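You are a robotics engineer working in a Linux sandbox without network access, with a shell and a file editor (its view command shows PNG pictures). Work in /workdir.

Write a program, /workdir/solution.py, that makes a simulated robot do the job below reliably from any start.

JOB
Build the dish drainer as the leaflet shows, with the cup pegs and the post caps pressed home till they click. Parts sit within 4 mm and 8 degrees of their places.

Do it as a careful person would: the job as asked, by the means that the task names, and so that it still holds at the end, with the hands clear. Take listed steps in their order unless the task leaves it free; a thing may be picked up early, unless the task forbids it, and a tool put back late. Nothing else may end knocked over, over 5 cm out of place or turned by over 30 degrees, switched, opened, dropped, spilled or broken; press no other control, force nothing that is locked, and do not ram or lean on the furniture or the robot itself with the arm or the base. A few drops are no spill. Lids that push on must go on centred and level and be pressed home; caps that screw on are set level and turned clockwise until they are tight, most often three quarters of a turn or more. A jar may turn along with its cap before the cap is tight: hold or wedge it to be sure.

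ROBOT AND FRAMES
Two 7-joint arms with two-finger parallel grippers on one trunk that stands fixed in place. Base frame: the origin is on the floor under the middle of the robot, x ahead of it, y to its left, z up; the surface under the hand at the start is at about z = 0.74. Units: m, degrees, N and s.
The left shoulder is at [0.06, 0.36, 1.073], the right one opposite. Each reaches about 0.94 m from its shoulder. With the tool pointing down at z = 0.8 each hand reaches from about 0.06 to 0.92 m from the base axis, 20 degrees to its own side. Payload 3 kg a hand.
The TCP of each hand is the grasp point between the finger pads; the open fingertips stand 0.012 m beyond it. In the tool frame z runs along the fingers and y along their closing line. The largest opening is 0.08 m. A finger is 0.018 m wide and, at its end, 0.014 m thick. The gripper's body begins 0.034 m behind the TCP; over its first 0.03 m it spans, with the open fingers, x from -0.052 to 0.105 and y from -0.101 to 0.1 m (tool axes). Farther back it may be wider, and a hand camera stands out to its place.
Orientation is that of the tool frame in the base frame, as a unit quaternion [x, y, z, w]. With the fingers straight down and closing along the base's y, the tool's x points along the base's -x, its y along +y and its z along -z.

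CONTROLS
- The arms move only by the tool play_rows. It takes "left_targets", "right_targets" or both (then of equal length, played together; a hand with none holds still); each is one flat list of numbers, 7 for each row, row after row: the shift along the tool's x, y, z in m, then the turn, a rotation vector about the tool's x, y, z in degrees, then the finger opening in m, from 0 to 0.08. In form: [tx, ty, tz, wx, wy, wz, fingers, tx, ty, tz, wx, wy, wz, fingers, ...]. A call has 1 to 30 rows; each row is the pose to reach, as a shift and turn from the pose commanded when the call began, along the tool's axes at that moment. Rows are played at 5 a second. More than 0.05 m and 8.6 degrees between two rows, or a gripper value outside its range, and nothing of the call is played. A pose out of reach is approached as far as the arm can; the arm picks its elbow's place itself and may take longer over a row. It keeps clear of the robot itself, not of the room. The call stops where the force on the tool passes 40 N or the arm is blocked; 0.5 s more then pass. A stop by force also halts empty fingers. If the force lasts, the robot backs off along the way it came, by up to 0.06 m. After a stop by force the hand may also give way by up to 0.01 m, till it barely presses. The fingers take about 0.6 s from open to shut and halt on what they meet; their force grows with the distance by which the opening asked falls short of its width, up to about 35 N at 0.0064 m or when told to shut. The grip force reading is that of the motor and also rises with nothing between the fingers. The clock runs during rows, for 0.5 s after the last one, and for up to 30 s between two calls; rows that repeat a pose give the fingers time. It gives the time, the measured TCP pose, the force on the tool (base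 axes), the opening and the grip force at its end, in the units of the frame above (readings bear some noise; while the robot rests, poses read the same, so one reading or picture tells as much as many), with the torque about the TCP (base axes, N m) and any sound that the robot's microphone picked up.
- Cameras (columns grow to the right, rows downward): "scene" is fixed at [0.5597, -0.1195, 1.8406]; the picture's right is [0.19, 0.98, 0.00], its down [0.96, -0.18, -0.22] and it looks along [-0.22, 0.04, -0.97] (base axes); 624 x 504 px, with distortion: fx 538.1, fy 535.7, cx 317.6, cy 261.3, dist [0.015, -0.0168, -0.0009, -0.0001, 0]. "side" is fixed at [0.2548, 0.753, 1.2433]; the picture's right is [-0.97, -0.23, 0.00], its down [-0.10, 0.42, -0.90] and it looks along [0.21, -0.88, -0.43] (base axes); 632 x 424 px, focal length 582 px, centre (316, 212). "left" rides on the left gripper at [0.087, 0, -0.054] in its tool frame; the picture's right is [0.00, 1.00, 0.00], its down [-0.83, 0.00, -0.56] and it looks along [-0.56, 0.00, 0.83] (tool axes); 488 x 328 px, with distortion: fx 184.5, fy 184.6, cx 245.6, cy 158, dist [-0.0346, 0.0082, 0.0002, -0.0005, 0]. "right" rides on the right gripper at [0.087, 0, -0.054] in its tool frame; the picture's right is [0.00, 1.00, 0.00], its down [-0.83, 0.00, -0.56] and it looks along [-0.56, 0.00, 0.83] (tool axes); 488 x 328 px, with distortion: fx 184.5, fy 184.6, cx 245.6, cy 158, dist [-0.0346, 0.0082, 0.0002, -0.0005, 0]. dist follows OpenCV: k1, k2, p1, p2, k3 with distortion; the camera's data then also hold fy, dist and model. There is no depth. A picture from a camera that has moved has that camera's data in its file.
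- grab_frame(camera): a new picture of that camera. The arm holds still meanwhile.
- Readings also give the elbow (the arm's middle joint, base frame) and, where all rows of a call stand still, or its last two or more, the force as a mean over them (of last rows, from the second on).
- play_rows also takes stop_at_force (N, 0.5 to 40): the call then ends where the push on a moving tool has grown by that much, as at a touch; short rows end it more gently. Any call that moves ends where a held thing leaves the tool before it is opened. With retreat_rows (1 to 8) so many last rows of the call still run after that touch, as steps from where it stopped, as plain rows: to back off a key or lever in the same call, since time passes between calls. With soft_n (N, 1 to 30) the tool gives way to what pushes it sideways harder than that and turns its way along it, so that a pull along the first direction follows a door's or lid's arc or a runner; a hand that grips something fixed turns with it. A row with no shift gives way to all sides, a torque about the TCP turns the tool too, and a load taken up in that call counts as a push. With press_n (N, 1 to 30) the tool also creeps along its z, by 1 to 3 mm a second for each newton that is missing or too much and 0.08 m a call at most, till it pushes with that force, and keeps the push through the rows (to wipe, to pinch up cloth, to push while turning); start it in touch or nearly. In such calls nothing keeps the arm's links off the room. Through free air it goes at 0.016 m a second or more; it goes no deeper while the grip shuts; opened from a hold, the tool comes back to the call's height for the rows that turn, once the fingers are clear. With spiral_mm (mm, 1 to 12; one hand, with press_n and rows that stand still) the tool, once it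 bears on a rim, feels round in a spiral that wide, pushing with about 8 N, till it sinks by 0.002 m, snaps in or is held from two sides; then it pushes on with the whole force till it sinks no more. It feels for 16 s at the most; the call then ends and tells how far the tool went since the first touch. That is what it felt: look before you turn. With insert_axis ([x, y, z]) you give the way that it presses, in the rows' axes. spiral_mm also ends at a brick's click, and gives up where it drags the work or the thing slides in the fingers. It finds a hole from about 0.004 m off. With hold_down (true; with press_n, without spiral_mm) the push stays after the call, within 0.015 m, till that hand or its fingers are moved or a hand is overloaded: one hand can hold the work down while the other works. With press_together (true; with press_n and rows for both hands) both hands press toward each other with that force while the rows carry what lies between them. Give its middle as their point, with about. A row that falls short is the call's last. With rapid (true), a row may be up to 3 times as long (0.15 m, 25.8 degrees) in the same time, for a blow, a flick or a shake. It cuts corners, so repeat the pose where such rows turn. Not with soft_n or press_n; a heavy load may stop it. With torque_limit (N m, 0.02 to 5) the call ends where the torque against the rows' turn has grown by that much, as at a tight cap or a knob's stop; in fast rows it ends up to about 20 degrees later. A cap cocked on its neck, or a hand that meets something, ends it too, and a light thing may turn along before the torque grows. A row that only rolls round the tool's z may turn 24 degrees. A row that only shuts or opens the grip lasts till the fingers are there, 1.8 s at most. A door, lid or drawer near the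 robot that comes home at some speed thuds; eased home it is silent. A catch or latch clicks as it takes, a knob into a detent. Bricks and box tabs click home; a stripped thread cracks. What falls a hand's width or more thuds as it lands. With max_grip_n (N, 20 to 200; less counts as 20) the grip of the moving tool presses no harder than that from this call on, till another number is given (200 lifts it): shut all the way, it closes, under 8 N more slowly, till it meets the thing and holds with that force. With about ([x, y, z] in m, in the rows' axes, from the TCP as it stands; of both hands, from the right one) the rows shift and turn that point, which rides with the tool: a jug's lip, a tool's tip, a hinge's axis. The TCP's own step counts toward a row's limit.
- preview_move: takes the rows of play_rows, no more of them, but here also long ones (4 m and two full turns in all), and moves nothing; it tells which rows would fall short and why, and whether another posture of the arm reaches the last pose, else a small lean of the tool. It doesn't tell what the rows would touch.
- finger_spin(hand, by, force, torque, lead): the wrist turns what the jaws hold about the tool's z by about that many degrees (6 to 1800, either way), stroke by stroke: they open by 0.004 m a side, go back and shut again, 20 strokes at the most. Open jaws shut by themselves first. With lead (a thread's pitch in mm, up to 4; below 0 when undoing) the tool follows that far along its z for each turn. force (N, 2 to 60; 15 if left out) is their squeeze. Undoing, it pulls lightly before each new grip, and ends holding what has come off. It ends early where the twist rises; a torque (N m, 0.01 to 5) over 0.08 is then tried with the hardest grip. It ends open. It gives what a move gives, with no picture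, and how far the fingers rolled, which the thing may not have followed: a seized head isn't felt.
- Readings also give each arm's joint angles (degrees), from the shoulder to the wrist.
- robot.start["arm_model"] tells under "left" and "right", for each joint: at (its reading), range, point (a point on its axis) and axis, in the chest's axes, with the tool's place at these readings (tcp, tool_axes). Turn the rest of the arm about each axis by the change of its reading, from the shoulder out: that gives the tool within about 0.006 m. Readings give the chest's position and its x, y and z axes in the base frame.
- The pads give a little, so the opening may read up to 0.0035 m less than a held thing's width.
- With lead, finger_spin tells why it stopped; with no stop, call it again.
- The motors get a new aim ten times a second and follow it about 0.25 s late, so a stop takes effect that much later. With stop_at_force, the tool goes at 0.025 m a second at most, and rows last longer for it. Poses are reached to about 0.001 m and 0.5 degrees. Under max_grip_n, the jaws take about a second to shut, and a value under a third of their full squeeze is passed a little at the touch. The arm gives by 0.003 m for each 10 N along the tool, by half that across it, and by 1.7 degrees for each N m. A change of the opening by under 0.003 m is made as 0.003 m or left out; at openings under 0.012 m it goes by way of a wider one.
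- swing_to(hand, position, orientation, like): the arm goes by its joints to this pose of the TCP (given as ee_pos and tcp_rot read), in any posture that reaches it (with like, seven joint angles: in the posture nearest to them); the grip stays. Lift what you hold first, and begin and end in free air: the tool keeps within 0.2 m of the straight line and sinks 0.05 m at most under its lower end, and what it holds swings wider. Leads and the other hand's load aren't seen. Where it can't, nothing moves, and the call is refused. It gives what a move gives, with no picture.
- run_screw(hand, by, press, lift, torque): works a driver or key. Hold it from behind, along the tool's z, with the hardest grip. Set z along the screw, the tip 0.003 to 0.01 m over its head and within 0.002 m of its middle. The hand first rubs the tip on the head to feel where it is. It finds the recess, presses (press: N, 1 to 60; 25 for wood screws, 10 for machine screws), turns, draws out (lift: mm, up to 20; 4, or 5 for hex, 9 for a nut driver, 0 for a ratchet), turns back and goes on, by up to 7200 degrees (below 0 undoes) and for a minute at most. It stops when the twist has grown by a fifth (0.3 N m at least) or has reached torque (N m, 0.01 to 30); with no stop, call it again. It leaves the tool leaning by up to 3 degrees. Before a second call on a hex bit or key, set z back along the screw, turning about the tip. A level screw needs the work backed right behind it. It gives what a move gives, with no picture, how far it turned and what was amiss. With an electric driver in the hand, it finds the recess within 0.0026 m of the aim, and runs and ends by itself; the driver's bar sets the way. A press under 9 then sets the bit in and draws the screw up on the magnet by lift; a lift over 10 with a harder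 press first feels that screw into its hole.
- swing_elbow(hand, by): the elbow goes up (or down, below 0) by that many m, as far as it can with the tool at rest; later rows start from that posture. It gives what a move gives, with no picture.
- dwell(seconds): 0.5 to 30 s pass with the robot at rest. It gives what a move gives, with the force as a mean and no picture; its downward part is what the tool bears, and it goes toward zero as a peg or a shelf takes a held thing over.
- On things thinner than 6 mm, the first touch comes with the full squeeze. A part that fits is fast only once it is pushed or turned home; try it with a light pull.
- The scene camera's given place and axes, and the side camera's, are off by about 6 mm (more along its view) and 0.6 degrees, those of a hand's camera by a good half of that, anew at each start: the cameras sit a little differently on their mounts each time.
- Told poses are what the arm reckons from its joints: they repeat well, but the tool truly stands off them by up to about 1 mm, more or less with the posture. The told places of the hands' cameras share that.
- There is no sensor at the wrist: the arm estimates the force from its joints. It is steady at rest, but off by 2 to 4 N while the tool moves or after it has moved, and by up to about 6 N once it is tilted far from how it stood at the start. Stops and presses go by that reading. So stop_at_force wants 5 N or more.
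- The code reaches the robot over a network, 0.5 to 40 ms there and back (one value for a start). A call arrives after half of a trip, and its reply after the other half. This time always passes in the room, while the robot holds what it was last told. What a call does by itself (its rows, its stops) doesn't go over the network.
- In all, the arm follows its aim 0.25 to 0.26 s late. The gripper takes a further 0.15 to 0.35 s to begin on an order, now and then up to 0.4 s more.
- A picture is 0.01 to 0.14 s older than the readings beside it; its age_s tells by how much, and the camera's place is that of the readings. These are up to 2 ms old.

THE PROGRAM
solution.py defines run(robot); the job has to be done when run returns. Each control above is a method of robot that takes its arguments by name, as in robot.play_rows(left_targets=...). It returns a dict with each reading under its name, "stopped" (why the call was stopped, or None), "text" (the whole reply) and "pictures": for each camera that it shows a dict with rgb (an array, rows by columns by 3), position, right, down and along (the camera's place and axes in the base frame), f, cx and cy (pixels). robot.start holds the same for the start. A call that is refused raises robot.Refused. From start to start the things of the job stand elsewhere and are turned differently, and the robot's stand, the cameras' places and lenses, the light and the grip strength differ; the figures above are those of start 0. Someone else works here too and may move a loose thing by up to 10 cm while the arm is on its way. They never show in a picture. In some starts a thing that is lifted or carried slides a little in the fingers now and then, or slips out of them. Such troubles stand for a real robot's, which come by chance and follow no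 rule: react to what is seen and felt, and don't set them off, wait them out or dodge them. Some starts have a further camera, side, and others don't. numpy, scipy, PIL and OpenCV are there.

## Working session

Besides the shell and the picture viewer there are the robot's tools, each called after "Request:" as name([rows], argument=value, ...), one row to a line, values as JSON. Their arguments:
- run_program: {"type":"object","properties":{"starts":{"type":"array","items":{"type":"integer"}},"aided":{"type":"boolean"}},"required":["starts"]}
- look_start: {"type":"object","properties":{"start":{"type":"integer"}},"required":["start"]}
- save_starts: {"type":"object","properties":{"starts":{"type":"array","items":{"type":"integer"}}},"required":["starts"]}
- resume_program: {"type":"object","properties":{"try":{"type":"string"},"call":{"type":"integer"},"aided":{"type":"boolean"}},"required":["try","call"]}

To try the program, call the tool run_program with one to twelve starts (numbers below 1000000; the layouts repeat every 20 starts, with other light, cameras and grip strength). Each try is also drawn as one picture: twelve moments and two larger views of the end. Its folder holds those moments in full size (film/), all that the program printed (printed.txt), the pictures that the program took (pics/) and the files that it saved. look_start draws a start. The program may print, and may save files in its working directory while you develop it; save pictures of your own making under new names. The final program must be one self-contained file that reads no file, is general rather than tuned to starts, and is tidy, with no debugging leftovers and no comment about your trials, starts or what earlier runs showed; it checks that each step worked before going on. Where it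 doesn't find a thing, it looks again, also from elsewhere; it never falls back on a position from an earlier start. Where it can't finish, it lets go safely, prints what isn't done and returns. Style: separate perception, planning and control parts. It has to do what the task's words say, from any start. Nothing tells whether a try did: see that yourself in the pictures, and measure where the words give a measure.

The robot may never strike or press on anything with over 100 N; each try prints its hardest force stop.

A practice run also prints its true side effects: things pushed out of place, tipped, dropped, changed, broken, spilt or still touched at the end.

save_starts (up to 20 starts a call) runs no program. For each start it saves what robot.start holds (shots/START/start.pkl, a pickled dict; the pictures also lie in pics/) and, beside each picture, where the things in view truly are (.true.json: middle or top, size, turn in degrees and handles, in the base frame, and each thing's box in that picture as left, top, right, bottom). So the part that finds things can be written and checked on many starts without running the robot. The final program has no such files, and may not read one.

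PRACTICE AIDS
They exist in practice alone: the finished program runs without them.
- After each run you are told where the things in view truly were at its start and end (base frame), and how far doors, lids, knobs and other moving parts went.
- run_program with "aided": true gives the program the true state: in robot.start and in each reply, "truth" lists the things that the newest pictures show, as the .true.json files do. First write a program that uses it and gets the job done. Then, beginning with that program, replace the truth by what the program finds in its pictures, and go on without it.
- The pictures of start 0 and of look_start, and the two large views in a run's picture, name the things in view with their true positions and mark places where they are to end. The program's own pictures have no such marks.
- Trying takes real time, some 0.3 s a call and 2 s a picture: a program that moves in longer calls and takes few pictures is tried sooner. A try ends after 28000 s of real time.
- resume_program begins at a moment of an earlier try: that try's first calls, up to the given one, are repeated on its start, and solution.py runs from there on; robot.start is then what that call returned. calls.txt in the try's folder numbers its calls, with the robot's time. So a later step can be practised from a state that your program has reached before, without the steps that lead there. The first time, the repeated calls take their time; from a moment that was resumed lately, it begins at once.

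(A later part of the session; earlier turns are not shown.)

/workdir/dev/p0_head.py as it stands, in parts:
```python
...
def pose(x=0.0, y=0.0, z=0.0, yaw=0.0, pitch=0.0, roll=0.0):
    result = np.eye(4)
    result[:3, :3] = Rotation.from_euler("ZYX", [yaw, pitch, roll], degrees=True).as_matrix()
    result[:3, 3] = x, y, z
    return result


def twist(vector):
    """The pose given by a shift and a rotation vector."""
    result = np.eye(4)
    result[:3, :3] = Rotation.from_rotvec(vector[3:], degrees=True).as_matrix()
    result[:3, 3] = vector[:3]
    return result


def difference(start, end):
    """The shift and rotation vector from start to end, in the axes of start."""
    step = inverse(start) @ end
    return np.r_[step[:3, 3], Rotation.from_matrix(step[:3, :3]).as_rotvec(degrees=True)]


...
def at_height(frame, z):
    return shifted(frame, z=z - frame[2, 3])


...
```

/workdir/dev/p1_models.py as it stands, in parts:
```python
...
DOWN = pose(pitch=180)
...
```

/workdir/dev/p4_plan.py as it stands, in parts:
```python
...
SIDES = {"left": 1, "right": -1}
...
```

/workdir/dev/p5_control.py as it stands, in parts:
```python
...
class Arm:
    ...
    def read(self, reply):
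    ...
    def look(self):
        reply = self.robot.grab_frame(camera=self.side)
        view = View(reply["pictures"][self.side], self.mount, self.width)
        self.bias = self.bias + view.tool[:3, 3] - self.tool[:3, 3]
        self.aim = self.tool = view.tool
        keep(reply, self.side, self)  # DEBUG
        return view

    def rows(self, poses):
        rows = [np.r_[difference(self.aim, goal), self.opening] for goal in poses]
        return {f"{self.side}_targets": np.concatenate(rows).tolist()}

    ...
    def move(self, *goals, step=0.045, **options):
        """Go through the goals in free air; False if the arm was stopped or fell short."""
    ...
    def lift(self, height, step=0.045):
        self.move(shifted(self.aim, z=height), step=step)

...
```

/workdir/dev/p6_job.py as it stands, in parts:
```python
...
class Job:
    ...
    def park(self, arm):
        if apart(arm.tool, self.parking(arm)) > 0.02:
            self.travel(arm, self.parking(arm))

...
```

```bash
cd /workdir; cat dev/p6* dev/p7*
```

```text
# ---------------------------------------------------------------------------
# The job
# ---------------------------------------------------------------------------

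class Job:
    def __init__(self, robot):
        self.robot, self.world = robot, None
        self.arms = {side: Arm(robot, side) for side in SIDES}
        self.barred = []

    # -- getting about

    def parking(self, arm):
        return pose(0.38, 0.68 * SIDES[arm.side], 1.08) @ DOWN

    def park(self, arm):
        if apart(arm.tool, self.parking(arm)) > 0.02:
            self.travel(arm, self.parking(arm))

    def travel(self, arm, goal):
        """Up, across and down to the goal; a load is carried round the tall things."""
        corners, mapped = [arm.aim[:2, 3], goal[:2, 3]], self.world and self.world.table is not None
        if arm.load and arm.load.shape not in (HOOP, RAIL):
            corners = plan_route(self.world, arm.side, arm.aim, goal)
        angles = np.linspace(tool_angles(arm.side, arm.aim), tool_angles(arm.side, goal), len(corners))
        height = max(arm.aim[2, 3], goal[2, 3])
        way = [pose(*corner, height, *angle) @ DOWN for corner, angle in zip(corners, angles)]
        if mapped:
            load = arm.load.tops if arm.load else np.zeros((0, 3))
            height = max(height, cruising_height(self.world, arm.path(*way), load))
        if arm.load: note('  route', np.array(corners).ravel(), round(height, 3))  # DEBUG
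        way = [at_height(tool, height) for tool in way]
        return arm.move(*way, goal) or (not arm.stopped and arm.move(way[-1], goal))

    def take_over(self, side):
        """The arm of this side, with the other one out of its way."""
        for arm in self.arms.values():
            if arm.side != side:
                self.park(arm)
        return self.arms[side]

    def view_from(self, arm, *place):
        self.travel(arm, viewpoint(arm.side, *place))
        return arm.look()

    def scene_view(self):
        for arm in self.arms.values():
            self.park(arm)
        reply = self.robot.grab_frame(camera="scene")
        keep(reply, "scene", None)  # DEBUG
        return View(reply["pictures"]["scene"])

    # -- finding things

    def locate_base(self, scene):
        """The base's rough pose, from the scene camera or else from the hands."""
        base = find_base(scene)
        for side, y in (("right", -0.15), ("left", 0.05), ("right", -0.4), ("left", 0.3)):
            if base is None:
                base = find_base(self.view_from(self.take_over(side), 0.48, y, 0.41, 0, 20))
        if base is None:
            raise Trouble("the drainer's base was not found")
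        return at_height(upright(base), TABLE)

    def calibrate(self, arm, base):
        """Find the camera's seat from views of the base; gives these views and the base's pose."""
        sign = SIDES[arm.side]
        for shift in (0, 0.02, -0.02):
            x, y = base[0, 3], base[1, 3] + shift
            views = [self.view_from(arm, x - 0.05, y + 0.03 * sign, 0.40, 0, 25)]
            found = find_base(views[0])
            if found is not None:
                base = at_height(upright(found), TABLE)
            x, y = base[0, 3], base[1, 3] + shift
            views += [self.view_from(arm, x + dx, y + dy * sign, height, yaw * sign) for dx, dy, height, yaw in
                      ((-0.045, -0.07, 0.23, 55), (-0.06, 0.03, 0.17, 0), (-0.07, -0.03, 0.23, 0), (0, 0.09, 0.23, -90))]
            result = calibrate(views, base)
            if result:
                arm.mount = result[0]
                note('calibrated', arm.side, difference(np.eye(4), result[0]), result[1])  # DEBUG
                return views, result[1]
        raise Trouble(f"the {arm.side} hand's camera could not be calibrated")

    def side_views(self, arm, base, places):
        x, y = base[:2, 3]
        return [self.view_from(arm, x + dx, y + dy * SIDES[arm.side], 0.41, 0, pitch) for dx, dy, pitch in places]

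    def survey(self):
        for arm in self.arms.values():
            arm.opening = 0.0
            arm.move(at_height(arm.aim, 1.08))
        scene = self.scene_view()
        base, views = self.locate_base(scene), []
        for side in SIDES:
            arm = self.take_over(side)
            close, base = self.calibrate(arm, base)
            views += close + self.side_views(arm, base, ((-0.04, 0.30, 25), (0.06, 0.47, 5)))
        seen = find_base(scene)
        if seen is not None and apart(seen, base) < 0.03:
            scene.remount(inverse(scene.told) @ base @ inverse(upright(seen)) @ scene.told)
            views.append(scene)
        self.world = World(base)
        self.world.survey(views)
        for places in (((-0.12, 0.18, 25), (0.1, 0.28, 15)), ((-0.1, 0.5, 25), (0.02, 0.1, 10))):
            if self.world.missing():
                for side in SIDES:
                    views += self.side_views(self.take_over(side), base, places)
                self.world.survey(views)
        dump('world', self.world)  # DEBUG

    def search(self, shape):
        """Look for all loose parts of this shape anew."""
        world = self.world
        world.loose = [part for part in world.loose if part.shape is not shape]
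        views = []
        for places in (((-0.05, 0.0, 25), (-0.04, 0.30, 25), (0.06, 0.47, 5)),
                       ((-0.12, 0.18, 25), (0.1, 0.28, 15), (-0.1, 0.5, 25))):
            for side in SIDES:
                views += self.side_views(self.take_over(side), world.base, places)
            world.find_parts(views, shape)
            if shape not in world.missing():
                return

    def track_base(self, views, radius, carried=()):
        """Refine the base's pose on these views; False if they don't show it where it was."""
        world = self.world
        guess = at_height(world.base, TABLE + 0.0005)
        found = fit(views, BASE, guess, freed(BASE), world.solids() + list(carried), radius)
        note(' base', found)  # DEBUG
        if found.support > 0.55 and found.count > 100:
            world.base = found.pose
        return found.support > 0.55

    def refind_base(self, arm):
        x, y = self.world.base[:2, 3]
        for dx, dy in ((-0.05, 0), (-0.1, 0.1), (-0.1, -0.1)):
            view = self.view_from(arm, x + dx, y + dy, 0.40, 0, 25)
            base = find_base(view, 0.4)
            if base is not None:
                self.world.base = upright(base)
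                if self.track_base([view], 0.008):
                    return
        raise Trouble("the drainer's base is lost")

    # -- taking

    def measure(self, arm, plan):
        """Look at the part from two heights, and end just over it; gives its pose as the hand faces it."""
        part, shape = plan.part, plan.part.shape
        racked = shape in IN_RACK
        model, solids = shape.sunk(0.015) if racked else shape, self.world.solids(part)
        spread = freed(shape) + (0, 0, 0, 2, 0.3, 0) * np.array(racked)
        place = upright(part.pose) @ pose(yaw=plan.take.turn)
        top = place[2, 3] + shape.height
        over = at_height(place @ plan.grip, max(top + 0.15, TABLE + 0.21))
        views = []
        if shape is RAIL:
            self.travel(arm, within_reach(arm.side, shifted(over, *(0.11 * place[:3, :3] @ [0, 1, 0]))))
            views.append(arm.look())
        if not self.travel(arm, over):
            self.bar(arm, place @ plan.grip)
        views.insert(0, arm.look())
        first = fit(views, model, place, spread, solids, 0.012, leanings(shape))
        note(' high', first, difference(upright(first.pose), first.pose)[3:5])  # DEBUG
        if first.support < 0.5:
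            raise Lost(part)
        if not arm.creep(at_height(gripping(first.pose, plan.grip), top + 0.035)):
            self.bar(arm, place @ plan.grip)
        low = arm.look()
        second = fit([low], model, first.pose, None, solids, 0.003)
        both = fit([low] + views, model, first.pose, spread, solids)
        note(' low', second, both, difference(upright(both.pose), both.pose)[3:5])  # DEBUG
        if min(second.support, both.support) < 0.45:
            raise Lost(part)
        part.pose = both.pose @ pose(yaw=-plan.take.turn)
        return both.pose

    def bar(self, arm, tool):
        self.barred.append((arm.side, tool))
        raise Trouble("the hand did not get to its place")

    def take(self, arm, plan):
        """Grip the part and draw it clear of its place; gives its pose in the tool frame."""
        shape = plan.part.shape
        arm.opening = plan.take.opening
        place = self.measure(arm, plan)
        goal = gripping(place, plan.grip)
        arm.move(at_height(goal, arm.aim[2, 3]))
        if not arm.move(goal, step=0.005, stop_at_force=7):
            self.bar(arm, goal)
        arm.grip()
        note(' grip', arm.width, arm.force)  # DEBUG
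        if abs(arm.width + 0.001 - HANDLING[shape].width) > 0.003:
            arm.release(plan.take.opening)
            raise Lost(plan.part)
        view = arm.look()
        held = settled(inverse(view.tool) @ place, plan.grip)
        arm.load = Thing(shape, held)
        debug_arm_drop(arm, plan.part)  # DEBUG
        debug_hold(view, shape, held, 'grip')  # DEBUG
        arm.lift(0.03, step=0.015)
        return held

    def check_hold(self, arm, view, shape, held):
        """The held part's pose in the tool frame, as it is now."""
        handling = HANDLING[shape]
        debug_hold(view, shape, held, 'hold')  # DEBUG
        if shape is POST and arm.width < handling.width - 0.005:
            found = fit_held(view, shape, held, 0.015, 0.036)
        elif handling.swing or handling.slide:
            found = fit_held(view, shape, held, -0.003, handling.slide)
        else:
            return held
        note('   hold', round(arm.width, 4), difference(held @ pose(z=handling.height), found.pose @ pose(z=handling.height)) * [1e3, 1e3, 1e3, 1, 1, 1], round(found.support, 2))  # DEBUG
        return found.pose if found.support > 0.45 else held

    # -- putting

    def line_up(self, arm, plan, gripped, index):
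        """Bring the held part to just over its place; gives the tool's pose that would seat it."""
        shape, world = plan.part.shape, self.world
        entry, held, views = HANDLING[shape].entry, gripped, []

        def goal(rise):
            return shifted(world.slot(shape, index) @ pose(yaw=plan.put.turn) @ inverse(held), z=rise)

        if not self.travel(arm, at_height(goal(0), max(goal(0.08)[2, 3], TABLE + 0.23))):
            self.bar(arm, goal(0))
        for radius in (0.008, 0):
            views.insert(0, arm.look())
            held = self.check_hold(arm, views[0], shape, gripped)
            carried = [carry(arm.tool @ held, solid) for solid in shape.solids]
            if shape is not RAIL and not self.track_base(views, radius, carried):
                raise Trouble("the base is not where it was")
            arm.creep(goal(entry + 0.02) if radius else at_height(goal(0), arm.aim[2, 3]))
        return goal(0)

    def seat(self, arm, plan, gripped, index, feel):
        """Try once to bring the held part home."""
        shape = plan.part.shape
        handling, clicks = HANDLING[shape], arm.clicks
        seated = self.line_up(arm, plan, gripped, index)
        home = seated[2, 3]
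        arm.push(home - 0.012, 10 if handling.margin else 20)
        if feel and arm.tool[2, 3] > home + handling.entry / 2:
            arm.feel_round()
            arm.push(home - 0.012, 10 if handling.margin else 20)
        note(' seated', round((arm.tool[2, 3] - home) * 1e3, 1), arm.clicks - clicks, (arm.tool[:2, 3] - seated[:2, 3]) * 1e3)  # DEBUG
        if handling.margin is None:
            if arm.clicks == clicks and arm.tool[2, 3] < home + handling.entry / 2:
                arm.push(home - 0.02, 33)
            return arm.clicks > clicks
        view = arm.look()
        error = difference(self.world.slot(shape, index) @ pose(yaw=plan.put.turn),
                           view.tool @ self.check_hold(arm, view, shape, gripped))
        note(' error', error * [1e3, 1e3, 1e3, 1, 1, 1])  # DEBUG
        return error[2] < handling.margin and np.linalg.norm(error[:2]) < 0.005

    def put(self, arm, plan, held, index):
        shape = plan.part.shape
        for attempt in range(4):
            if self.seat(arm, plan, held, index, attempt > 0):
                arm.release(plan.put.opening)
                arm.lift(shape.height - HANDLING[shape].height + 0.04)
                return
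            arm.lift(0.04, step=0.01)
        raise Trouble(f"a {shape.name} does not go home")

    def inspect(self, arm, shape, index):
        """Measure how the fitted part sits, against the base in the same pictures."""
        world, solids = self.world, self.world.solids()
        views = [arm.look()]
        arm.lift(0.09)
        views.append(arm.look())
        if shape is not RAIL:
            self.track_base(views, 0)
        slot = world.slot(shape, index)
        model = shape.sunk(0.019) if shape in IN_RACK else shape
        found = fit(views, model, slot, SEATED, solids, 0.002, leanings(shape), 0.01)
        error = difference(slot @ pose(z=shape.height / 2), found.pose @ pose(z=shape.height / 2))
        note(' check', found, error * [1e3, 1e3, 1e3, 1, 1, 1])  # DEBUG
        world.built[shape, index] = inverse(world.base) @ (found.pose if found.support > 0.45 and shape is POST else slot)

    def set_down(self, arm, plan, held, place):
        shape = plan.part.shape
        goal = place @ pose(yaw=plan.put.turn) @ inverse(held)
        self.travel(arm, shifted(goal, z=0.14))
        arm.look()
        arm.creep(shifted(goal, z=0.025))
        arm.push(goal[2, 3] - 0.004, 6)
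        arm.release(plan.put.opening)
        plan.part.pose = place
        arm.lift(shape.height - HANDLING[shape].height + 0.04)

    def set_aside(self, plan, place):
        note('ASIDE', plan.part.shape.name, 0, plan.side, plan.part.pose, place, plan.take, plan.put)  # DEBUG
        arm = self.take_over(plan.side)
        self.set_down(arm, plan, self.take(arm, plan), place)

    def install(self, plan, index):
        world, shape = self.world, plan.part.shape
        note('INSTALL', shape.name, index, plan.side, round(plan.cost, 1), plan.part.pose, 'lean', round(tool_angles('left', plan.grip)[1]), plan.take, plan.put)  # DEBUG
        arm = self.take_over(plan.side)
        if shape is RAIL:
            x, y = world.base[:2, 3]
            views = [self.view_from(arm, x - 0.05, y + dy, 0.27) for dy in (-0.06, 0.06)]
            if not self.track_base(views, 0.008):
                raise Trouble("the base is not where it was")
        held = self.take(arm, plan)
        world.loose.remove(plan.part)
        try:
            self.put(arm, plan, held, index)
        except Dropped:
            world.loose.append(plan.part)
            raise
        self.inspect(arm, shape, index)

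    def step(self, shape):
        """Do the next thing toward fitting a part of this shape."""
        world = self.world
        index = world.open_slots(shape)[0]
        if not world.parts(shape) and shape.mark:
            self.search(shape)
        if not world.parts(shape):
            raise Trouble(f"no {shape.name} was found")
        move = plan_clearing(world)
        plan = plan_move(world, world.parts(shape), world.slot(shape, index), self.barred)
        if move is None and plan is None and shape not in IN_RACK:
            move = plan_relay(world, world.parts(shape)[0], world.slot(shape, index))
        if move:
            self.set_aside(*move)
        elif plan:
            self.install(plan, index)
        else:
            raise Trouble(f"no {shape.name} can be reached")

    def build(self):
        self.survey()
        setbacks = 0
        for shape in ORDER:
            while self.world.open_slots(shape):
                try:
                    self.step(shape)
                except Trouble as trouble:
                    note('TROUBLE', type(trouble).__name__, trouble if not isinstance(trouble, Lost) else '')  # DEBUG
                    if debug_collect(self, shape, trouble): continue  # DEBUG
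                    setbacks += 1
                    if setbacks > 6 or any(arm.load for arm in self.arms.values()):
                        raise
                    for arm in self.arms.values():
                        if arm.aim[2, 3] < 1.0:
                            arm.move(at_height(arm.aim, 1.0))
                            arm.look()  # DEBUG
                    if isinstance(trouble, Lost):
                        if trouble.args[0].shape.mark:
                            self.search(trouble.args[0].shape)
                        else:
                            self.world.loose.remove(trouble.args[0])


def run(robot):
    job = Job(robot)
    try:
        job.build()
    except Trouble as trouble:
        print("Not done:", trouble)
    for arm in job.arms.values():
        job.park(arm)


import pickle, time  # DEBUG
_LAST = {}  # DEBUG
_CFG = dict()  # DEBUG
_N = [0]  # DEBUG
def _fmt(a):  # DEBUG
    if isinstance(a, Fit): return '%s|%.2f,%d' % (_fmt(a.pose), a.support, a.count)  # DEBUG
    if isinstance(a, Stand): return '[%.1f t%d o%.0f]' % (a.cost, a.turn, a.opening * 1e3)  # DEBUG
    if isinstance(a, np.ndarray) and a.shape == (4, 4): return '(%.4f %.4f %.4f %.1f)' % (*a[:3, 3], heading(a))  # DEBUG
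    if isinstance(a, np.ndarray): return '[' + ' '.join('%.3g' % round(x, 4 if np.abs(a).max() < .1 else 2) for x in a.ravel()) + ']'  # DEBUG
    if isinstance(a, list): return '[' + ' '.join(map(_fmt, a)) + ']'  # DEBUG
    return str(a)  # DEBUG
def note(*a):  # DEBUG
    line = '%03d ' % _N[0] + ' '.join(map(_fmt, a))  # DEBUG
    if globals().get('_OFFLINE'): print(line)  # DEBUG
    else: open('log.txt', 'a').write(line + '\n')  # DEBUG
def keep(reply, cam, arm):  # DEBUG
    _N[0] += 1; picture = reply['pictures'][cam]  # DEBUG
    p = {k: v for k, v in picture.items() if k != 'rgb'}; p['png'] = cv2.imencode('.png', picture['rgb'])[1]  # DEBUG
    p['truth'] = reply.get('truth'); p['time'] = _LAST.get('time')  # DEBUG
    if arm: p.update(w=arm.width, mount=arm.mount, side=arm.side)  # DEBUG
    pickle.dump(p, open('v%03d.pkl' % _N[0], 'wb'))  # DEBUG
def dump(name, w):  # DEBUG
    pickle.dump(dict(base=w.base, racks=[r.pose for r in w.racks], loose=[(p.shape.name, p.pose) for p in w.loose], built=[(s.name, i) for (s, i), p in w.built.items() if p[2, 3] > 0], table=w.table, clutter=w.clutter), open(name + '.pkl', 'wb'))  # DEBUG
def debug_hold(view, shape, held, tag):  # DEBUG
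    pickle.dump((shape.name, held, tag), open('h%03d.pkl' % _N[0], 'wb'))  # DEBUG
_RNG = []  # DEBUG
def debug_arm_drop(arm, part):  # DEBUG
    shape = part.shape; _LAST['part'] = part  # DEBUG
    if not _RNG: _RNG.append(np.random.default_rng(int(abs(arm.robot.start['pictures']['scene']['position'][0]) * 1e4) + _CFG.get('seed', 0)))  # DEBUG
    arm.fuse = None  # DEBUG
    if _RNG[0].random() < _CFG.get(shape.name.split()[1], 0) and not _LAST.get('calm') and _N[0] > 25: arm.fuse = _RNG[0].uniform(0.06, _CFG.get('far', 0.6))  # DEBUG
def debug_drop(arm, poses, options):  # DEBUG
    if not arm.load or getattr(arm, 'fuse', None) is None: return  # DEBUG
    last = arm.aim  # DEBUG
    for k, p in enumerate(poses):  # DEBUG
        arm.fuse -= np.linalg.norm(p[:3, 3] - last[:3, 3]); last = p  # DEBUG
        if arm.fuse < 0 or (options and k == 4):  # DEBUG
            rows = np.array(list(arm.rows(poses[:k + 3]).values())[0]).reshape(-1, 7); rows[k:, 6] = arm.width + 0.012  # DEBUG
            arm.read(arm.robot.play_rows(**{arm.side + '_targets': rows.ravel().tolist()}))  # DEBUG
            arm.aim, arm.load, arm.fuse = arm.tool, None, None  # DEBUG
            note('INJECT', p); raise Dropped('test')  # DEBUG
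def debug_collect(job, shape, trouble):  # DEBUG
    if not _CFG.get('collect') or not isinstance(trouble, Dropped): return False  # DEBUG
    arm = min(job.arms.values(), key=lambda a: abs(a.tool[1, 3])); x, y = arm.tool[:2, 3]; arm.opening = 0.0; n = _N[0]  # DEBUG
    arm.move(at_height(arm.aim, 1.02))  # DEBUG
    for dx, dy in ((0, 0), (-0.1, 0.1), (0.04, 0.12), (0.04, -0.12), (-0.1, -0.1)): job.view_from(arm, x + dx - 0.04, y + dy, 0.31, 0, 25)  # DEBUG
    w = job.world; w.loose.remove(_LAST['part']); shape = _LAST['part'].shape; dump('d%03d' % n, w); note('DATA', shape.name, n, x, y)  # DEBUG
    i = w.open_slots(shape)[0]; w.built[shape, i] = shifted(ON_BASE[shape][i], z=-0.3)  # DEBUG
    if shape is POST and _CFG.get('post'): _LAST['stop'] = 1  # DEBUG
    if _LAST.get('stop') and not w.open_slots(POST): raise trouble  # DEBUG
    return True  # DEBUG
```

```bash
cd /workdir; cat dev/lib.py dev/t16.py dev/brief.py dev/exp.py dev/sv.py; ls runs
```

```text
import pickle,glob,sys,time
exec(''.join(open(f).read() for f in sorted(glob.glob('/workdir/dev/p[0-9]_*.py'))))
_OFFLINE=True
from mont import mont
np.set_printoptions(precision=4,suppress=True,linewidth=200)
SH={s.name:s for s in ORDER}
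def ld(f):
    p=pickle.load(open(f,'rb'))
    if isinstance(p,dict) and 'png' in p: p['rgb']=cv2.imdecode(p['png'],1)
    return p
def lv(f,mount=None):
    p=ld(f); return View(p,p.get('mount',np.eye(4)) if mount is None else mount,p.get('w'))
def lw(f):
    d=ld(f); w=World(d['base']); w.racks=[Thing(RACK,p) for p in d['racks']]; w.loose=[Thing(SH[n],p) for n,p in d['loose']]
    w.built={(SH[n],i):ON_BASE[SH[n]][i] for n,i in d["built"]}; w.table=d['table']; w.clutter=d['clutter']; return w
def draw(view,items,sc=2,solids=(),crop=None):
    im=cv2.resize(np.clip(view.rgb,0,255).astype(np.uint8)[:,:,::-1],None,fx=sc,fy=sc,interpolation=cv2.INTER_CUBIC)
    cov=view.cover(solids)
    for sh,pl in items:
        e,px,n=view.visible_edges(sh,pl,cov)
        if len(px)==0: continue
        off,cl=trace(view,px,n,e.cue,1.25)
        for p,o,c in zip(px,off,cl):
            q=(p+.5)*sc-.5
            cv2.circle(im,(int(round(q[0]*8)),int(round(q[1]*8))),8 if sc>2 else 4,(0,255,0) if c and abs(o)<.8 else (0,0,255),-1,cv2.LINE_AA,3)
    if crop: im=im[crop[2]*sc:crop[3]*sc,crop[0]*sc:crop[1]*sc]
    return im
def xy(T): return '(%.4f %.4f %.4f %.1f)'%(*T[:3,3],heading(T))
from lib import *
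import re
import lib; lib._LAST['v']=0
HEIGHTS=np.r_[spaced(0.005,0.04,0.004),spaced(0.047,0.14,0.008)]
sets=[]
for d in ('013_start1','013_start14','015_start15','015_start16'):
    for l in open(f'/workdir/runs/{d}/log.txt'):
        t=l.split()
        if t[1]=='DATA': sets.append((d,SH[t[2]+' '+t[3]],int(t[4]),float(t[5]),float(t[6])))
ims=[]
for k,(d,sh,n,x,y) in enumerate(sets):
    if sys.argv[1:] and sh.name.split()[1] not in sys.argv[1:] and str(k) not in sys.argv[1:]: continue
    w=lw(f'/workdir/runs/{d}/d{n:03d}.pkl'); views=[lv(f'/workdir/runs/{d}/v{i:03d}.pkl') for i in range(n+1,n+6)]
    solids=[s for s in w.solids() if s[:,2].max()>TABLE+0.035]+[carry(p.pose,s) for p in w.loose for s in p.shape.solids if p.shape in (RAIL,CAP)]
    t0=time.time(); fits=[]
    for sign in SIGNS[sh]:
        ct=cKDTree(w.clutter[:,:2]); marks=[m for m in spot(views,sign.mark,HEIGHTS,80,(x-.25,x+.25,y-.28,y+.28),solids) if ct.query(m[:2,3])[0]>0.01 and w.on_table(m[None,:3,3])[0]][:6]; t1=time.time()
        for m in marks:
            near=best_views(views,m,4)
            if len(near)>1: fits.append(follow_sign(near,sh,sign,m,solids))
    print(k,d,n,sh.name,'t %.0f %.0f'%(t1-t0,time.time()-t0),' '.join('%.2f,%d'%(f.support,f.count) for f in fits))
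    fits.sort(key=lambda f:-f.support)
    for f in fits[:2]:
        c=carry(f.pose,[0,0,sh.height/2]); print('     ',np.round(c,3),'tilt %.0f'%np.degrees(np.arccos(f.pose[2,2])),'%.2f'%f.support,end='')
        v=best_views(views,pose(*c),1)
        if not v: continue
        px=v[0].project(c[None])[0].astype(int); x0,y0=np.clip(px-60,0,(368,208))
        im=draw(v[0],[(sh,f.pose)],2,solids,(x0,x0+120,y0,y0+120)).copy(); cv2.putText(im,f'{k} {f.support:.2f}',(3,12),0,.45,(0,255,255),1); ims.append(im)
    print()
while len(ims)%6: ims.append(ims[0]*0)
cv2.imwrite('/workdir/pics/a.png',np.vstack([np.hstack(ims[i:i+6]) for i in range(0,len(ims),6)]))
import sys,re,glob
def vec(l,k=0): return [float(x) for x in re.findall(r'\[([^\[\]]*)\]',l)[k].split()]
args=[a for a in sys.argv[1:] if a!='all']
for d in [x for a in args for x in sorted(glob.glob('/workdir/runs/'+a+'*'))]:
    print('==',d.split('/')[-1], open(d+'/printed.txt').read().strip()[-300:] if glob.glob(d+'/printed.txt') else '')
    out=[['',False]]
    def add(s,bad=False): out[-1][0]+=' '+s; out[-1][1]|=bad
    for l in open(d+'/log.txt'):
        t=l.split()
        if t[1] in('INSTALL','ASIDE'): out.append(['%s %s %s%s %s'%(t[0],t[1][0],t[3],t[4] if t[1][0]=='I' else '',t[5][0]+(' c'+t[6] if t[1][0]=='I' else '')),t[1][0]=='A' or float(t[6])>6])
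        elif t[1]=='hold':
            v=vec(l)
            big=max(abs(v[0]),abs(v[1]))>1.2 or abs(v[2])>2.5 or max(map(abs,v[3:]))>1.5 or float(t[-1])<.45
            if big: add('<%s w%s %s |%s>'%(t[0],t[2],' '.join('%.1f'%x for x in v),t[-1]),True)
        elif t[1]=='seated': add('s%s,%s'%(t[2],t[3]),abs(float(t[2]))>2.6 or out[-1][0].count(' s')>1)
        elif t[1] in('high','low','base'):
            s=min(map(float,re.findall(r'\|([\d.]+),',l)))
            if s<.62: add('%s:%s%.2f'%(t[0],t[1],s),True)
        elif t[1]=='TROUBLE' or t[1].isupper(): add(l.strip()[:110],True)
        elif t[1]=='short': add('short',True)
        elif t[1]=='!' and not re.search(r"\[(heard: snap)?\] (stopped in row \d+ \(\w+ hand\): F)? ?\(",l): add('!'+l[:3]+l[10:130].strip(),True)
        elif t[1]=='check':
            v=vec(l); s=float(l.split('|')[1].split(',')[0])
            if s<.6 or max(map(abs,v[:3]))>2: add('%s:check%.2f %s'%(t[0],s,v),True)
    print('\n'.join(s for s,b in out if b or 'all' in sys.argv))
import sys,glob
# usage: exp.py body.py -> solution.py = library + body (body defines run)
s=''.join(open(f).read() for f in sorted(glob.glob('/workdir/dev/p[0-9]_*.py')))
s+='\n'+open(sys.argv[1]).read()
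compile(s,'solution.py','exec'); open('/workdir/solution.py','w').write(s)
import sys,pickle,cv2,numpy as np
# usage: sv.py run n n n run n n ...  -> montage of views
ims=[];d=None;sc=1;cols=3;crop=None
for a in sys.argv[1:]:
    if a.startswith('sc='): sc=float(a[3:]); continue
    if a.startswith('cols='): cols=int(a[5:]); continue
    if a.startswith('crop='): crop=list(map(int,a[5:].split(','))); continue
    if not a.isdigit(): d=a; continue
    p=pickle.load(open(f'/workdir/runs/{d}/v{int(a):03d}.pkl','rb')); im=cv2.imdecode(p['png'],1)[:,:,::-1]
    im=cv2.resize(im,(488,328)) if im.shape[1]!=488 else im
    if crop: im=im[crop[2]:crop[3],crop[0]:crop[1]]
    im=cv2.resize(im,None,fx=sc,fy=sc,interpolation=cv2.INTER_CUBIC).copy()
    cv2.putText(im,f'{d} {a}',(3,12),0,.45,(0,255,255),1); ims.append(im)
while len(ims)%cols: ims.append(ims[0]*0)
cv2.imwrite('/workdir/pics/a.png',np.vstack([np.hstack(ims[i:i+cols]) for i in range(0,len(ims),cols)]))
002_start1
003_start0
004_start0
005_start0
006_start0
006_start1
006_start2
006_start3
006_start4
006_start5
006_start6
006_start7
006_start8
006_start9
007_start0
008_start1
008_start2
008_start3
008_start4
008_start5
008_start6
009_start3
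009_start4
009_start5
009_start6
010_start0
011_start0
011_start2
012_start10
012_start11
012_start12
012_start3
012_start4
012_start5
012_start6
012_start7
012_start8
012_start9
013_start1
013_start13
013_start14
013_start15
014_start15
015_start15
015_start16
015_start17
```

View /workdir/start0/pics/000_side.png

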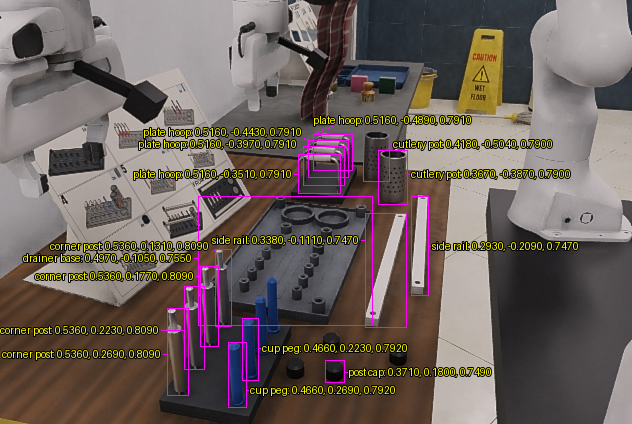

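```bash
cd /workdir; ls runs/012_start3 | head -30; cat dev/t10.py; python3 dev/t16.py post pot
```

```text
calls.txt
film
film.png
h019.pkl
h024.pkl
h028.pkl
h029.pkl
h030.pkl
h031.pkl
h036.pkl
h037.pkl
h038.pkl
h039.pkl
h044.pkl
h045.pkl
h046.pkl
h047.pkl
h052.pkl
h053.pkl
h054.pkl
h055.pkl
h060.pkl
h061.pkl
h062.pkl
h067.pkl
h068.pkl
h069.pkl
h074.pkl
h075.pkl
h076.pkl
from lib import *
cal=ld('cal.pkl')
for i in map(int,sys.argv[1:]):
    D=f'../runs/006_start{i}/'; base=cal[i,'r'][1]
    V=[lv(D+n+'.pkl',cal[i,n[0]][0]) for n in('rs0','rs1','ls0','ls1','rc0','rc1','lc1','rc3','lc3')]
    sv=View(ld(D+'scene.pkl')); b=find_base(sv)
    sv.remount(inverse(sv.told)@base@inverse(upright(b))@sv.told); V.append(sv)
    t=time.time(); w=World(base); w.survey(V); print('==',i,round(time.time()-t,1),[s.name for s in w.missing()],len(w.clutter))
    dump(f'w{i}',w)
4 013_start1 98 cutlery pot t 41 42 0.46,265 0.19,135 0.44,258 0.47,106 0.49,263 0.35,615 0.32,557 0.15,327 0.35,651 0.14,326 0.57,253 0.54,226 0.31,140 0.58,278 0.28,141
      [ 0.473 -0.327  0.737] tilt 178 0.58      [ 0.489 -0.309  0.752] tilt 179 0.57
5 013_start1 106 corner post t 28 44 0.54,507 0.53,463 0.31,196 0.54,234 0.42,234 0.46,486
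      [ 0.407 -0.352  0.769] tilt 90 0.54      [ 0.459 -0.353  0.827] tilt 104 0.54
6 013_start1 114 corner post t 25 34 0.53,460 0.50,444 0.46,330 0.52,337 0.44,499
      [ 0.328 -0.273  0.746] tilt 127 0.53      [ 0.386 -0.286  0.875] tilt 121 0.52
7 013_start1 122 corner post t 25 34 0.78,368 0.80,367 0.78,369 0.29,283
      [ 0.569 -0.04   0.769] tilt 88 0.80      [ 0.569 -0.04   0.769] tilt 88 0.78
8 013_start1 131 corner post t 29 48 0.65,349 0.64,350 0.66,350 0.67,433 0.54,482 0.51,428
      [ 0.569 -0.039  0.767] tilt 91 0.67      [ 0.494 -0.089  0.76 ] tilt 94 0.66
14 013_start14 108 cutlery pot t 48 49 0.54,236 0.38,152 0.35,114 0.37,153 0.33,177 0.39,204 0.25,658 0.28,661 0.30,617 0.22,322 0.49,271 0.37,270 0.54,255 0.36,145
      [ 0.353 -0.665  0.778] tilt 127 0.54      [ 0.331 -0.666  0.737] tilt 178 0.54
15 013_start14 116 corner post t 29 47 0.56,498 0.51,520 0.58,502 0.48,493 0.61,176 0.34,376
      [ 0.573 -0.193  0.877] tilt 92 0.61      [0.307 0.138 0.748] tilt 89 0.58
16 013_start14 124 corner post t 21 34 0.60,458 0.50,520 0.58,196 0.39,485 0.62,408 0.61,437
      [0.523 0.007 0.766] tilt 88 0.62      [0.522 0.007 0.77 ] tilt 93 0.61
17 013_start14 132 corner post t 29 45 0.75,496 0.74,462 0.68,484 0.70,498 0.70,498
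      [ 0.553 -0.123  0.763] tilt 97 0.75      [ 0.553 -0.123  0.762] tilt 97 0.74
19 015_start15 86 cutlery pot t 46 47 0.38,274 0.56,130 0.28,170 0.42,270 0.53,129 0.48,153 0.32,650 0.27,597 0.33,595 0.38,640 0.42,623 0.19,308 0.55,279 0.46,246 0.41,246 0.55,260 0.59,263 0.31,125
      [ 0.463 -0.313  0.703] tilt 179 0.59      [ 0.418 -0.605  0.875] tilt 92 0.56
```

```bash
cd /workdir; python3 dev/sv.py cols=3 013_start1 99 100 107 115 123 132 013_start14 109 117 125 133 015_start15 87 88
```

```text
(no output)
```

View /workdir/pics/a.png

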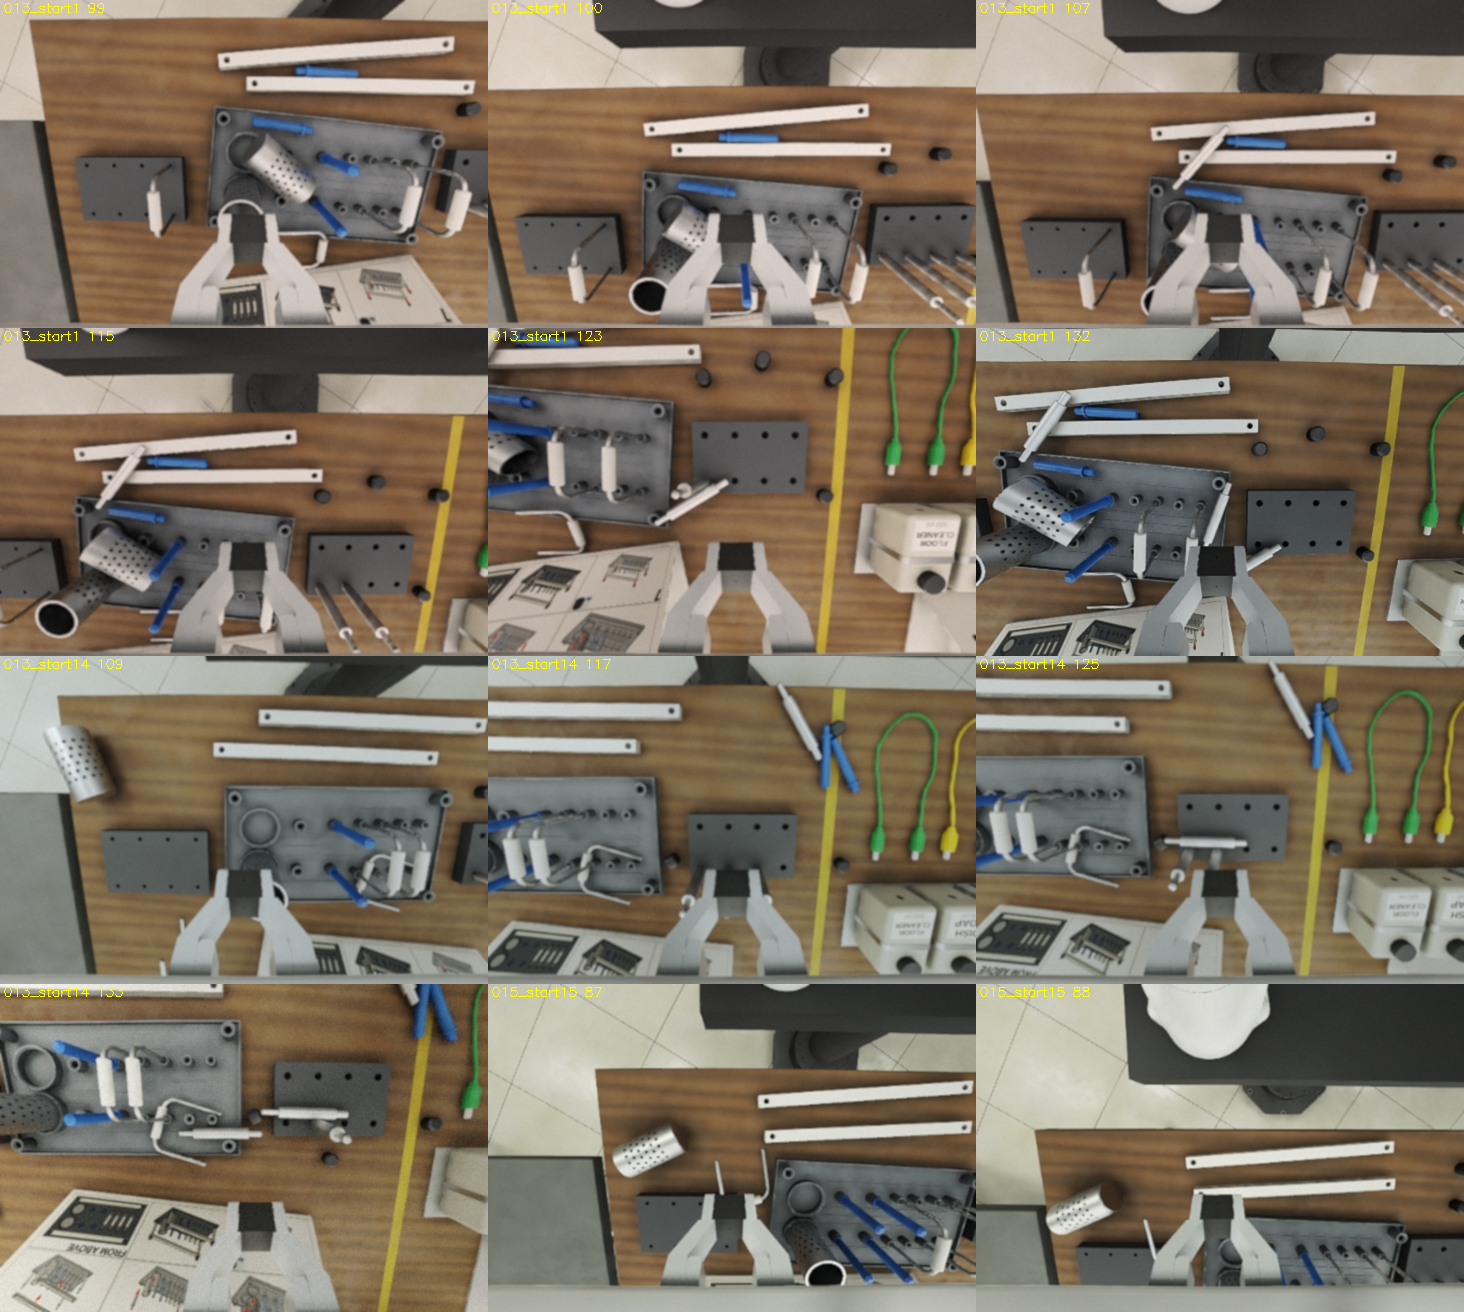

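```bash
cd /workdir; cat > dev/e2.py <<'EOF'
def slerp(arm, goal):
    d = difference(arm.aim, goal); n = int(max(np.linalg.norm(d[:3]) / 0.04, np.linalg.norm(d[3:]) / 8)) + 1
    poses = [arm.aim @ twist(d * k / n) for k in range(1, n + 1)] + [goal]
    r = arm.robot.play_rows(**arm.rows(poses)); arm.read(r); arm.aim = arm.tool
    print(arm.side, np.round(difference(goal, arm.tool) * [1e3, 1e3, 1e3, 1, 1, 1], 1), r['stopped'], r[arm.side + '_joint angles'], r[arm.side + '_elbow'], [l for l in r['text'].splitlines() if 'short' in l or 'reach' in l])
def run(robot):
    job = Job(robot)
    for a in job.arms.values():
        a.opening = 0.02; a.move(at_height(a.aim, 1.08)); job.park(a)
    for side, roll in (('left', 0), ('right', 0), ('left', 1), ('right', 1)):
        s = SIDES[side]; g = job.arms[side]; t = job.arms['right' if s > 0 else 'left']
        print('giver', side, roll)
        if not roll:
            g.move(pose(0.38, 0, 1.0, -80 * s) @ DOWN)
            for p in (-75, -110, -90): slerp(g, pose(0.38, 0, 1.0, -80 * s, p) @ DOWN)
            for yaw in (0, 45 * s, -45 * s):
                t.move(pose(0.38, 0, 1.22, yaw) @ DOWN); t.look(); slerp(t, pose(0.38, 0, 1.04, yaw) @ DOWN); t.look()
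                t.lift(0.15)
        else:
            g.move(pose(0.48, 0, 1.0, 180 * -s) @ DOWN)
            slerp(g, pose(0.48, 0, 1.0, 180, 0, 90 * s) @ DOWN)
            t.move(pose(0.36, 0, 1.2, 0) @ DOWN); t.look(); slerp(t, pose(0.36, 0, 1.0, 0) @ DOWN); t.look(); t.lift(0.15)
        job.park(t)
        slerp(g, g.aim @ pose(z=-0.06))
        slerp(g, pose(*g.aim[:3, 3], (180 if roll else -80) * s) @ DOWN); job.park(g)
EOF
python3 dev/exp.py dev/e2.py
```

```text
(no output)
```

Request:
run_program(starts=[0], aided=true)

```text
start 0: the program ran to its end; ended at 158 s after 72 calls; force stops 0; side effects: none; picture: runs/016_start0/film.png
truly, at the start (base frame, m): drainer base middle [0.497, -0.105, 0.755], turned -91.0 degrees; plate hoop middle [0.516, -0.351, 0.791], turned -90.0 degrees; corner post middle [0.536, 0.269, 0.809], turned -90.0 degrees; plate hoop middle [0.516, -0.397, 0.791], turned -90.0 degrees; corner post middle [0.536, 0.223, 0.809], turned -90.0 degrees; plate hoop middle [0.516, -0.443, 0.791], turned -90.0 degrees; corner post middle [0.536, 0.177, 0.809], turned -90.0 degrees; plate hoop middle [0.516, -0.489, 0.791], turned -90.0 degrees; corner post middle [0.536, 0.131, 0.809], turned -90.0 degrees; cutlery pot middle [0.367, -0.387, 0.79], turned -129.0 degrees; side rail middle [0.293, -0.209, 0.747], turned -87.0 degrees; cutlery pot middle [0.418, -0.504, 0.79], turned 91.0 degrees; side rail middle [0.338, -0.111, 0.747], turned -91.0 degrees; cup peg middle [0.466, 0.269, 0.792], turned -90.0 degrees; post cap middle [0.371, 0.18, 0.749], turned -102.0 degrees; cup peg middle [0.466, 0.223, 0.792], turned -90.0 degrees
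truly, at the end (base frame, m): drainer base middle [0.497, -0.105, 0.755], turned -91.0 degrees; plate hoop middle [0.516, -0.351, 0.791], turned -90.0 degrees; corner post middle [0.536, 0.269, 0.809], turned -90.0 degrees; plate hoop middle [0.516, -0.397, 0.791], turned -90.0 degrees; corner post middle [0.536, 0.223, 0.809], turned -90.0 degrees; plate hoop middle [0.516, -0.443, 0.791], turned -90.0 degrees; corner post middle [0.536, 0.177, 0.809], turned -90.0 degrees; plate hoop middle [0.516, -0.489, 0.791], turned -90.0 degrees; corner post middle [0.536, 0.131, 0.809], turned -90.0 degrees; cutlery pot middle [0.367, -0.387, 0.79], turned -129.0 degrees; side rail middle [0.293, -0.209, 0.747], turned -87.0 degrees; cutlery pot middle [0.418, -0.504, 0.79], turned 91.0 degrees; side rail middle [0.338, -0.111, 0.747], turned -91.0 degrees; cup peg middle [0.466, 0.269, 0.792], turned -90.0 degrees; post cap middle [0.371, 0.18, 0.749], turned -102.0 degrees; cup peg middle [0.466, 0.223, 0.792], turned -90.0 degrees
 0.3299, 1.3941] []
right [-0.5 -0.4 -0.   0.  -0.2  0. ] None [10.0, -11.4, 37.1, 133.6, 8.1, 55.8, 41.9] [0.0529, -0.3111, 1.3959] []
right [ 0.5  0.4  0.4 -0.1 -0.1 -0.3] None [17.4, -10.6, 30.1, 133.7, 6.5, 55.6, -2.0] [0.0591, -0.317, 1.3968] []
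right [-0.6  0.5  0.1  0.1 -0.3 -0.2] None [2.8, -12.5, 44.1, 133.3, 10.0, 56.2, 85.4] [0.0468, -0.303, 1.3942] []
left [-0.2  0.2  0.3 -0.1 -0.   0.1] None [36.3, -9.5, -13.6, 164.9, 120.1, 75.4, -160.8] [0.0931, 0.36, 1.3981] []
left [-0.   0.1  0.4  0.5  0.2  0.4] None [18.8, -15.6, 25.2, 145.5, 9.0, 49.4, -43.1] [0.0359, 0.3311, 1.397] []
giver right 0
right [ 0.2 -0.4 -0.   0.3 -0.2 -0.2] None [62.6, -10.7, -25.1, 154.8, 123.7, 48.4, -153.7] [0.0982, -0.363, 1.397] []
right [-0.5  0.8  0.1  0.   0.2  0.4] None [57.8, 11.6, -28.6, 157.6, 134.4, 105.8, -166.3] [0.1653, -0.267, 1.3679] []
right [ 0.7 -0.3 -0.3 -0.1  0.   0. ] None [59.9, -3.8, -28.1, 157.7, 128.3, 72.1, -161.3] [0.1189, -0.335, 1.393] []
left [ 0.1 -0.   0.2  0.2  0.2 -0.2] None [-7.4, -15.8, 53.6, 133.7, 15.5, 56.8, 36.7] [0.03, 0.2889, 1.39] []
left [ 0.2  0.5  0.5 -0.  -0.1  0.1] None [1.1, -13.4, 45.7, 133.9, 11.4, 56.0, -5.4] [0.0418, 0.3009, 1.394] []
left [ 0.1  0.8  0.2 -0.   0.1  0.1] None [-17.8, -20.9, 63.0, 133.2, 22.0, 58.7, 76.6] [0.0091, 0.2659, 1.382] []
right [-0.6  0.4  0.9  0.1 -0.1  0. ] None [57.4, -10.7, -35.3, 164.0, 118.2, 72.3, -161.6] [0.1041, -0.3801, 1.3961] []
right [ 0.2 -0.1  0.8  0.1 -0.3 -0. ] None [30.3, -14.6, 13.7, 145.7, 4.7, 48.3, -39.6] [0.0479, -0.3439, 1.399] []
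giver left 1
left [ 0.5  0.7 -0.1  0.2  0.   0.3] None [-59.2, 96.6, 79.9, 145.3, -10.5, 3.3, -181.9] [0.29, 0.5862, 1.0221] []
right [ 0.3 -0.5  0.2 -0.1  0.2  0. ] None [8.4, -10.7, 41.2, 138.9, 9.5, 49.6, 42.9] [0.055, -0.3058, 1.395] []
left [-0.5  0.   0.5  0.   0.2 -0. ] None [-70.9, 96.1, 78.9, 149.1, -11.8, 11.0, -181.2] [0.2391, 0.6292, 1.0231] []
left [ 0.7 -0.2  0.  -0.1 -0.2  0.1] None [-58.7, 3.9, 94.5, 129.9, -4.6, 50.7, -141.3] [0.1378, 0.3301, 1.3891] []
giver right 1
right [ 0.8 -0.9  0.6  0.  -0.2 -0.5] None [-58.8, 96.7, 80.2, 144.8, -10.2, 3.6, -182.2] [0.2911, -0.585, 1.022] []
left [-1.   0.1 -0.5 -0.1 -0.2 -0.1] None [-82.1, 12.0, 132.7, 139.1, -11.9, 49.7, 59.1] [0.1222, 0.363, 1.3939] []
right [-0.3  0.1  0.2 -0.2  0.1  0.1] None [-70.4, 96.2, 79.1, 148.6, -11.4, 11.4, -181.5] [0.2409, -0.627, 1.0231] []
right [ 0.   0.4  0.4  0.2 -0.3 -0.1] None [-55.1, 6.5, 91.3, 129.5, -8.0, 51.0, -138.9] [0.1472, -0.341, 1.387] []
```

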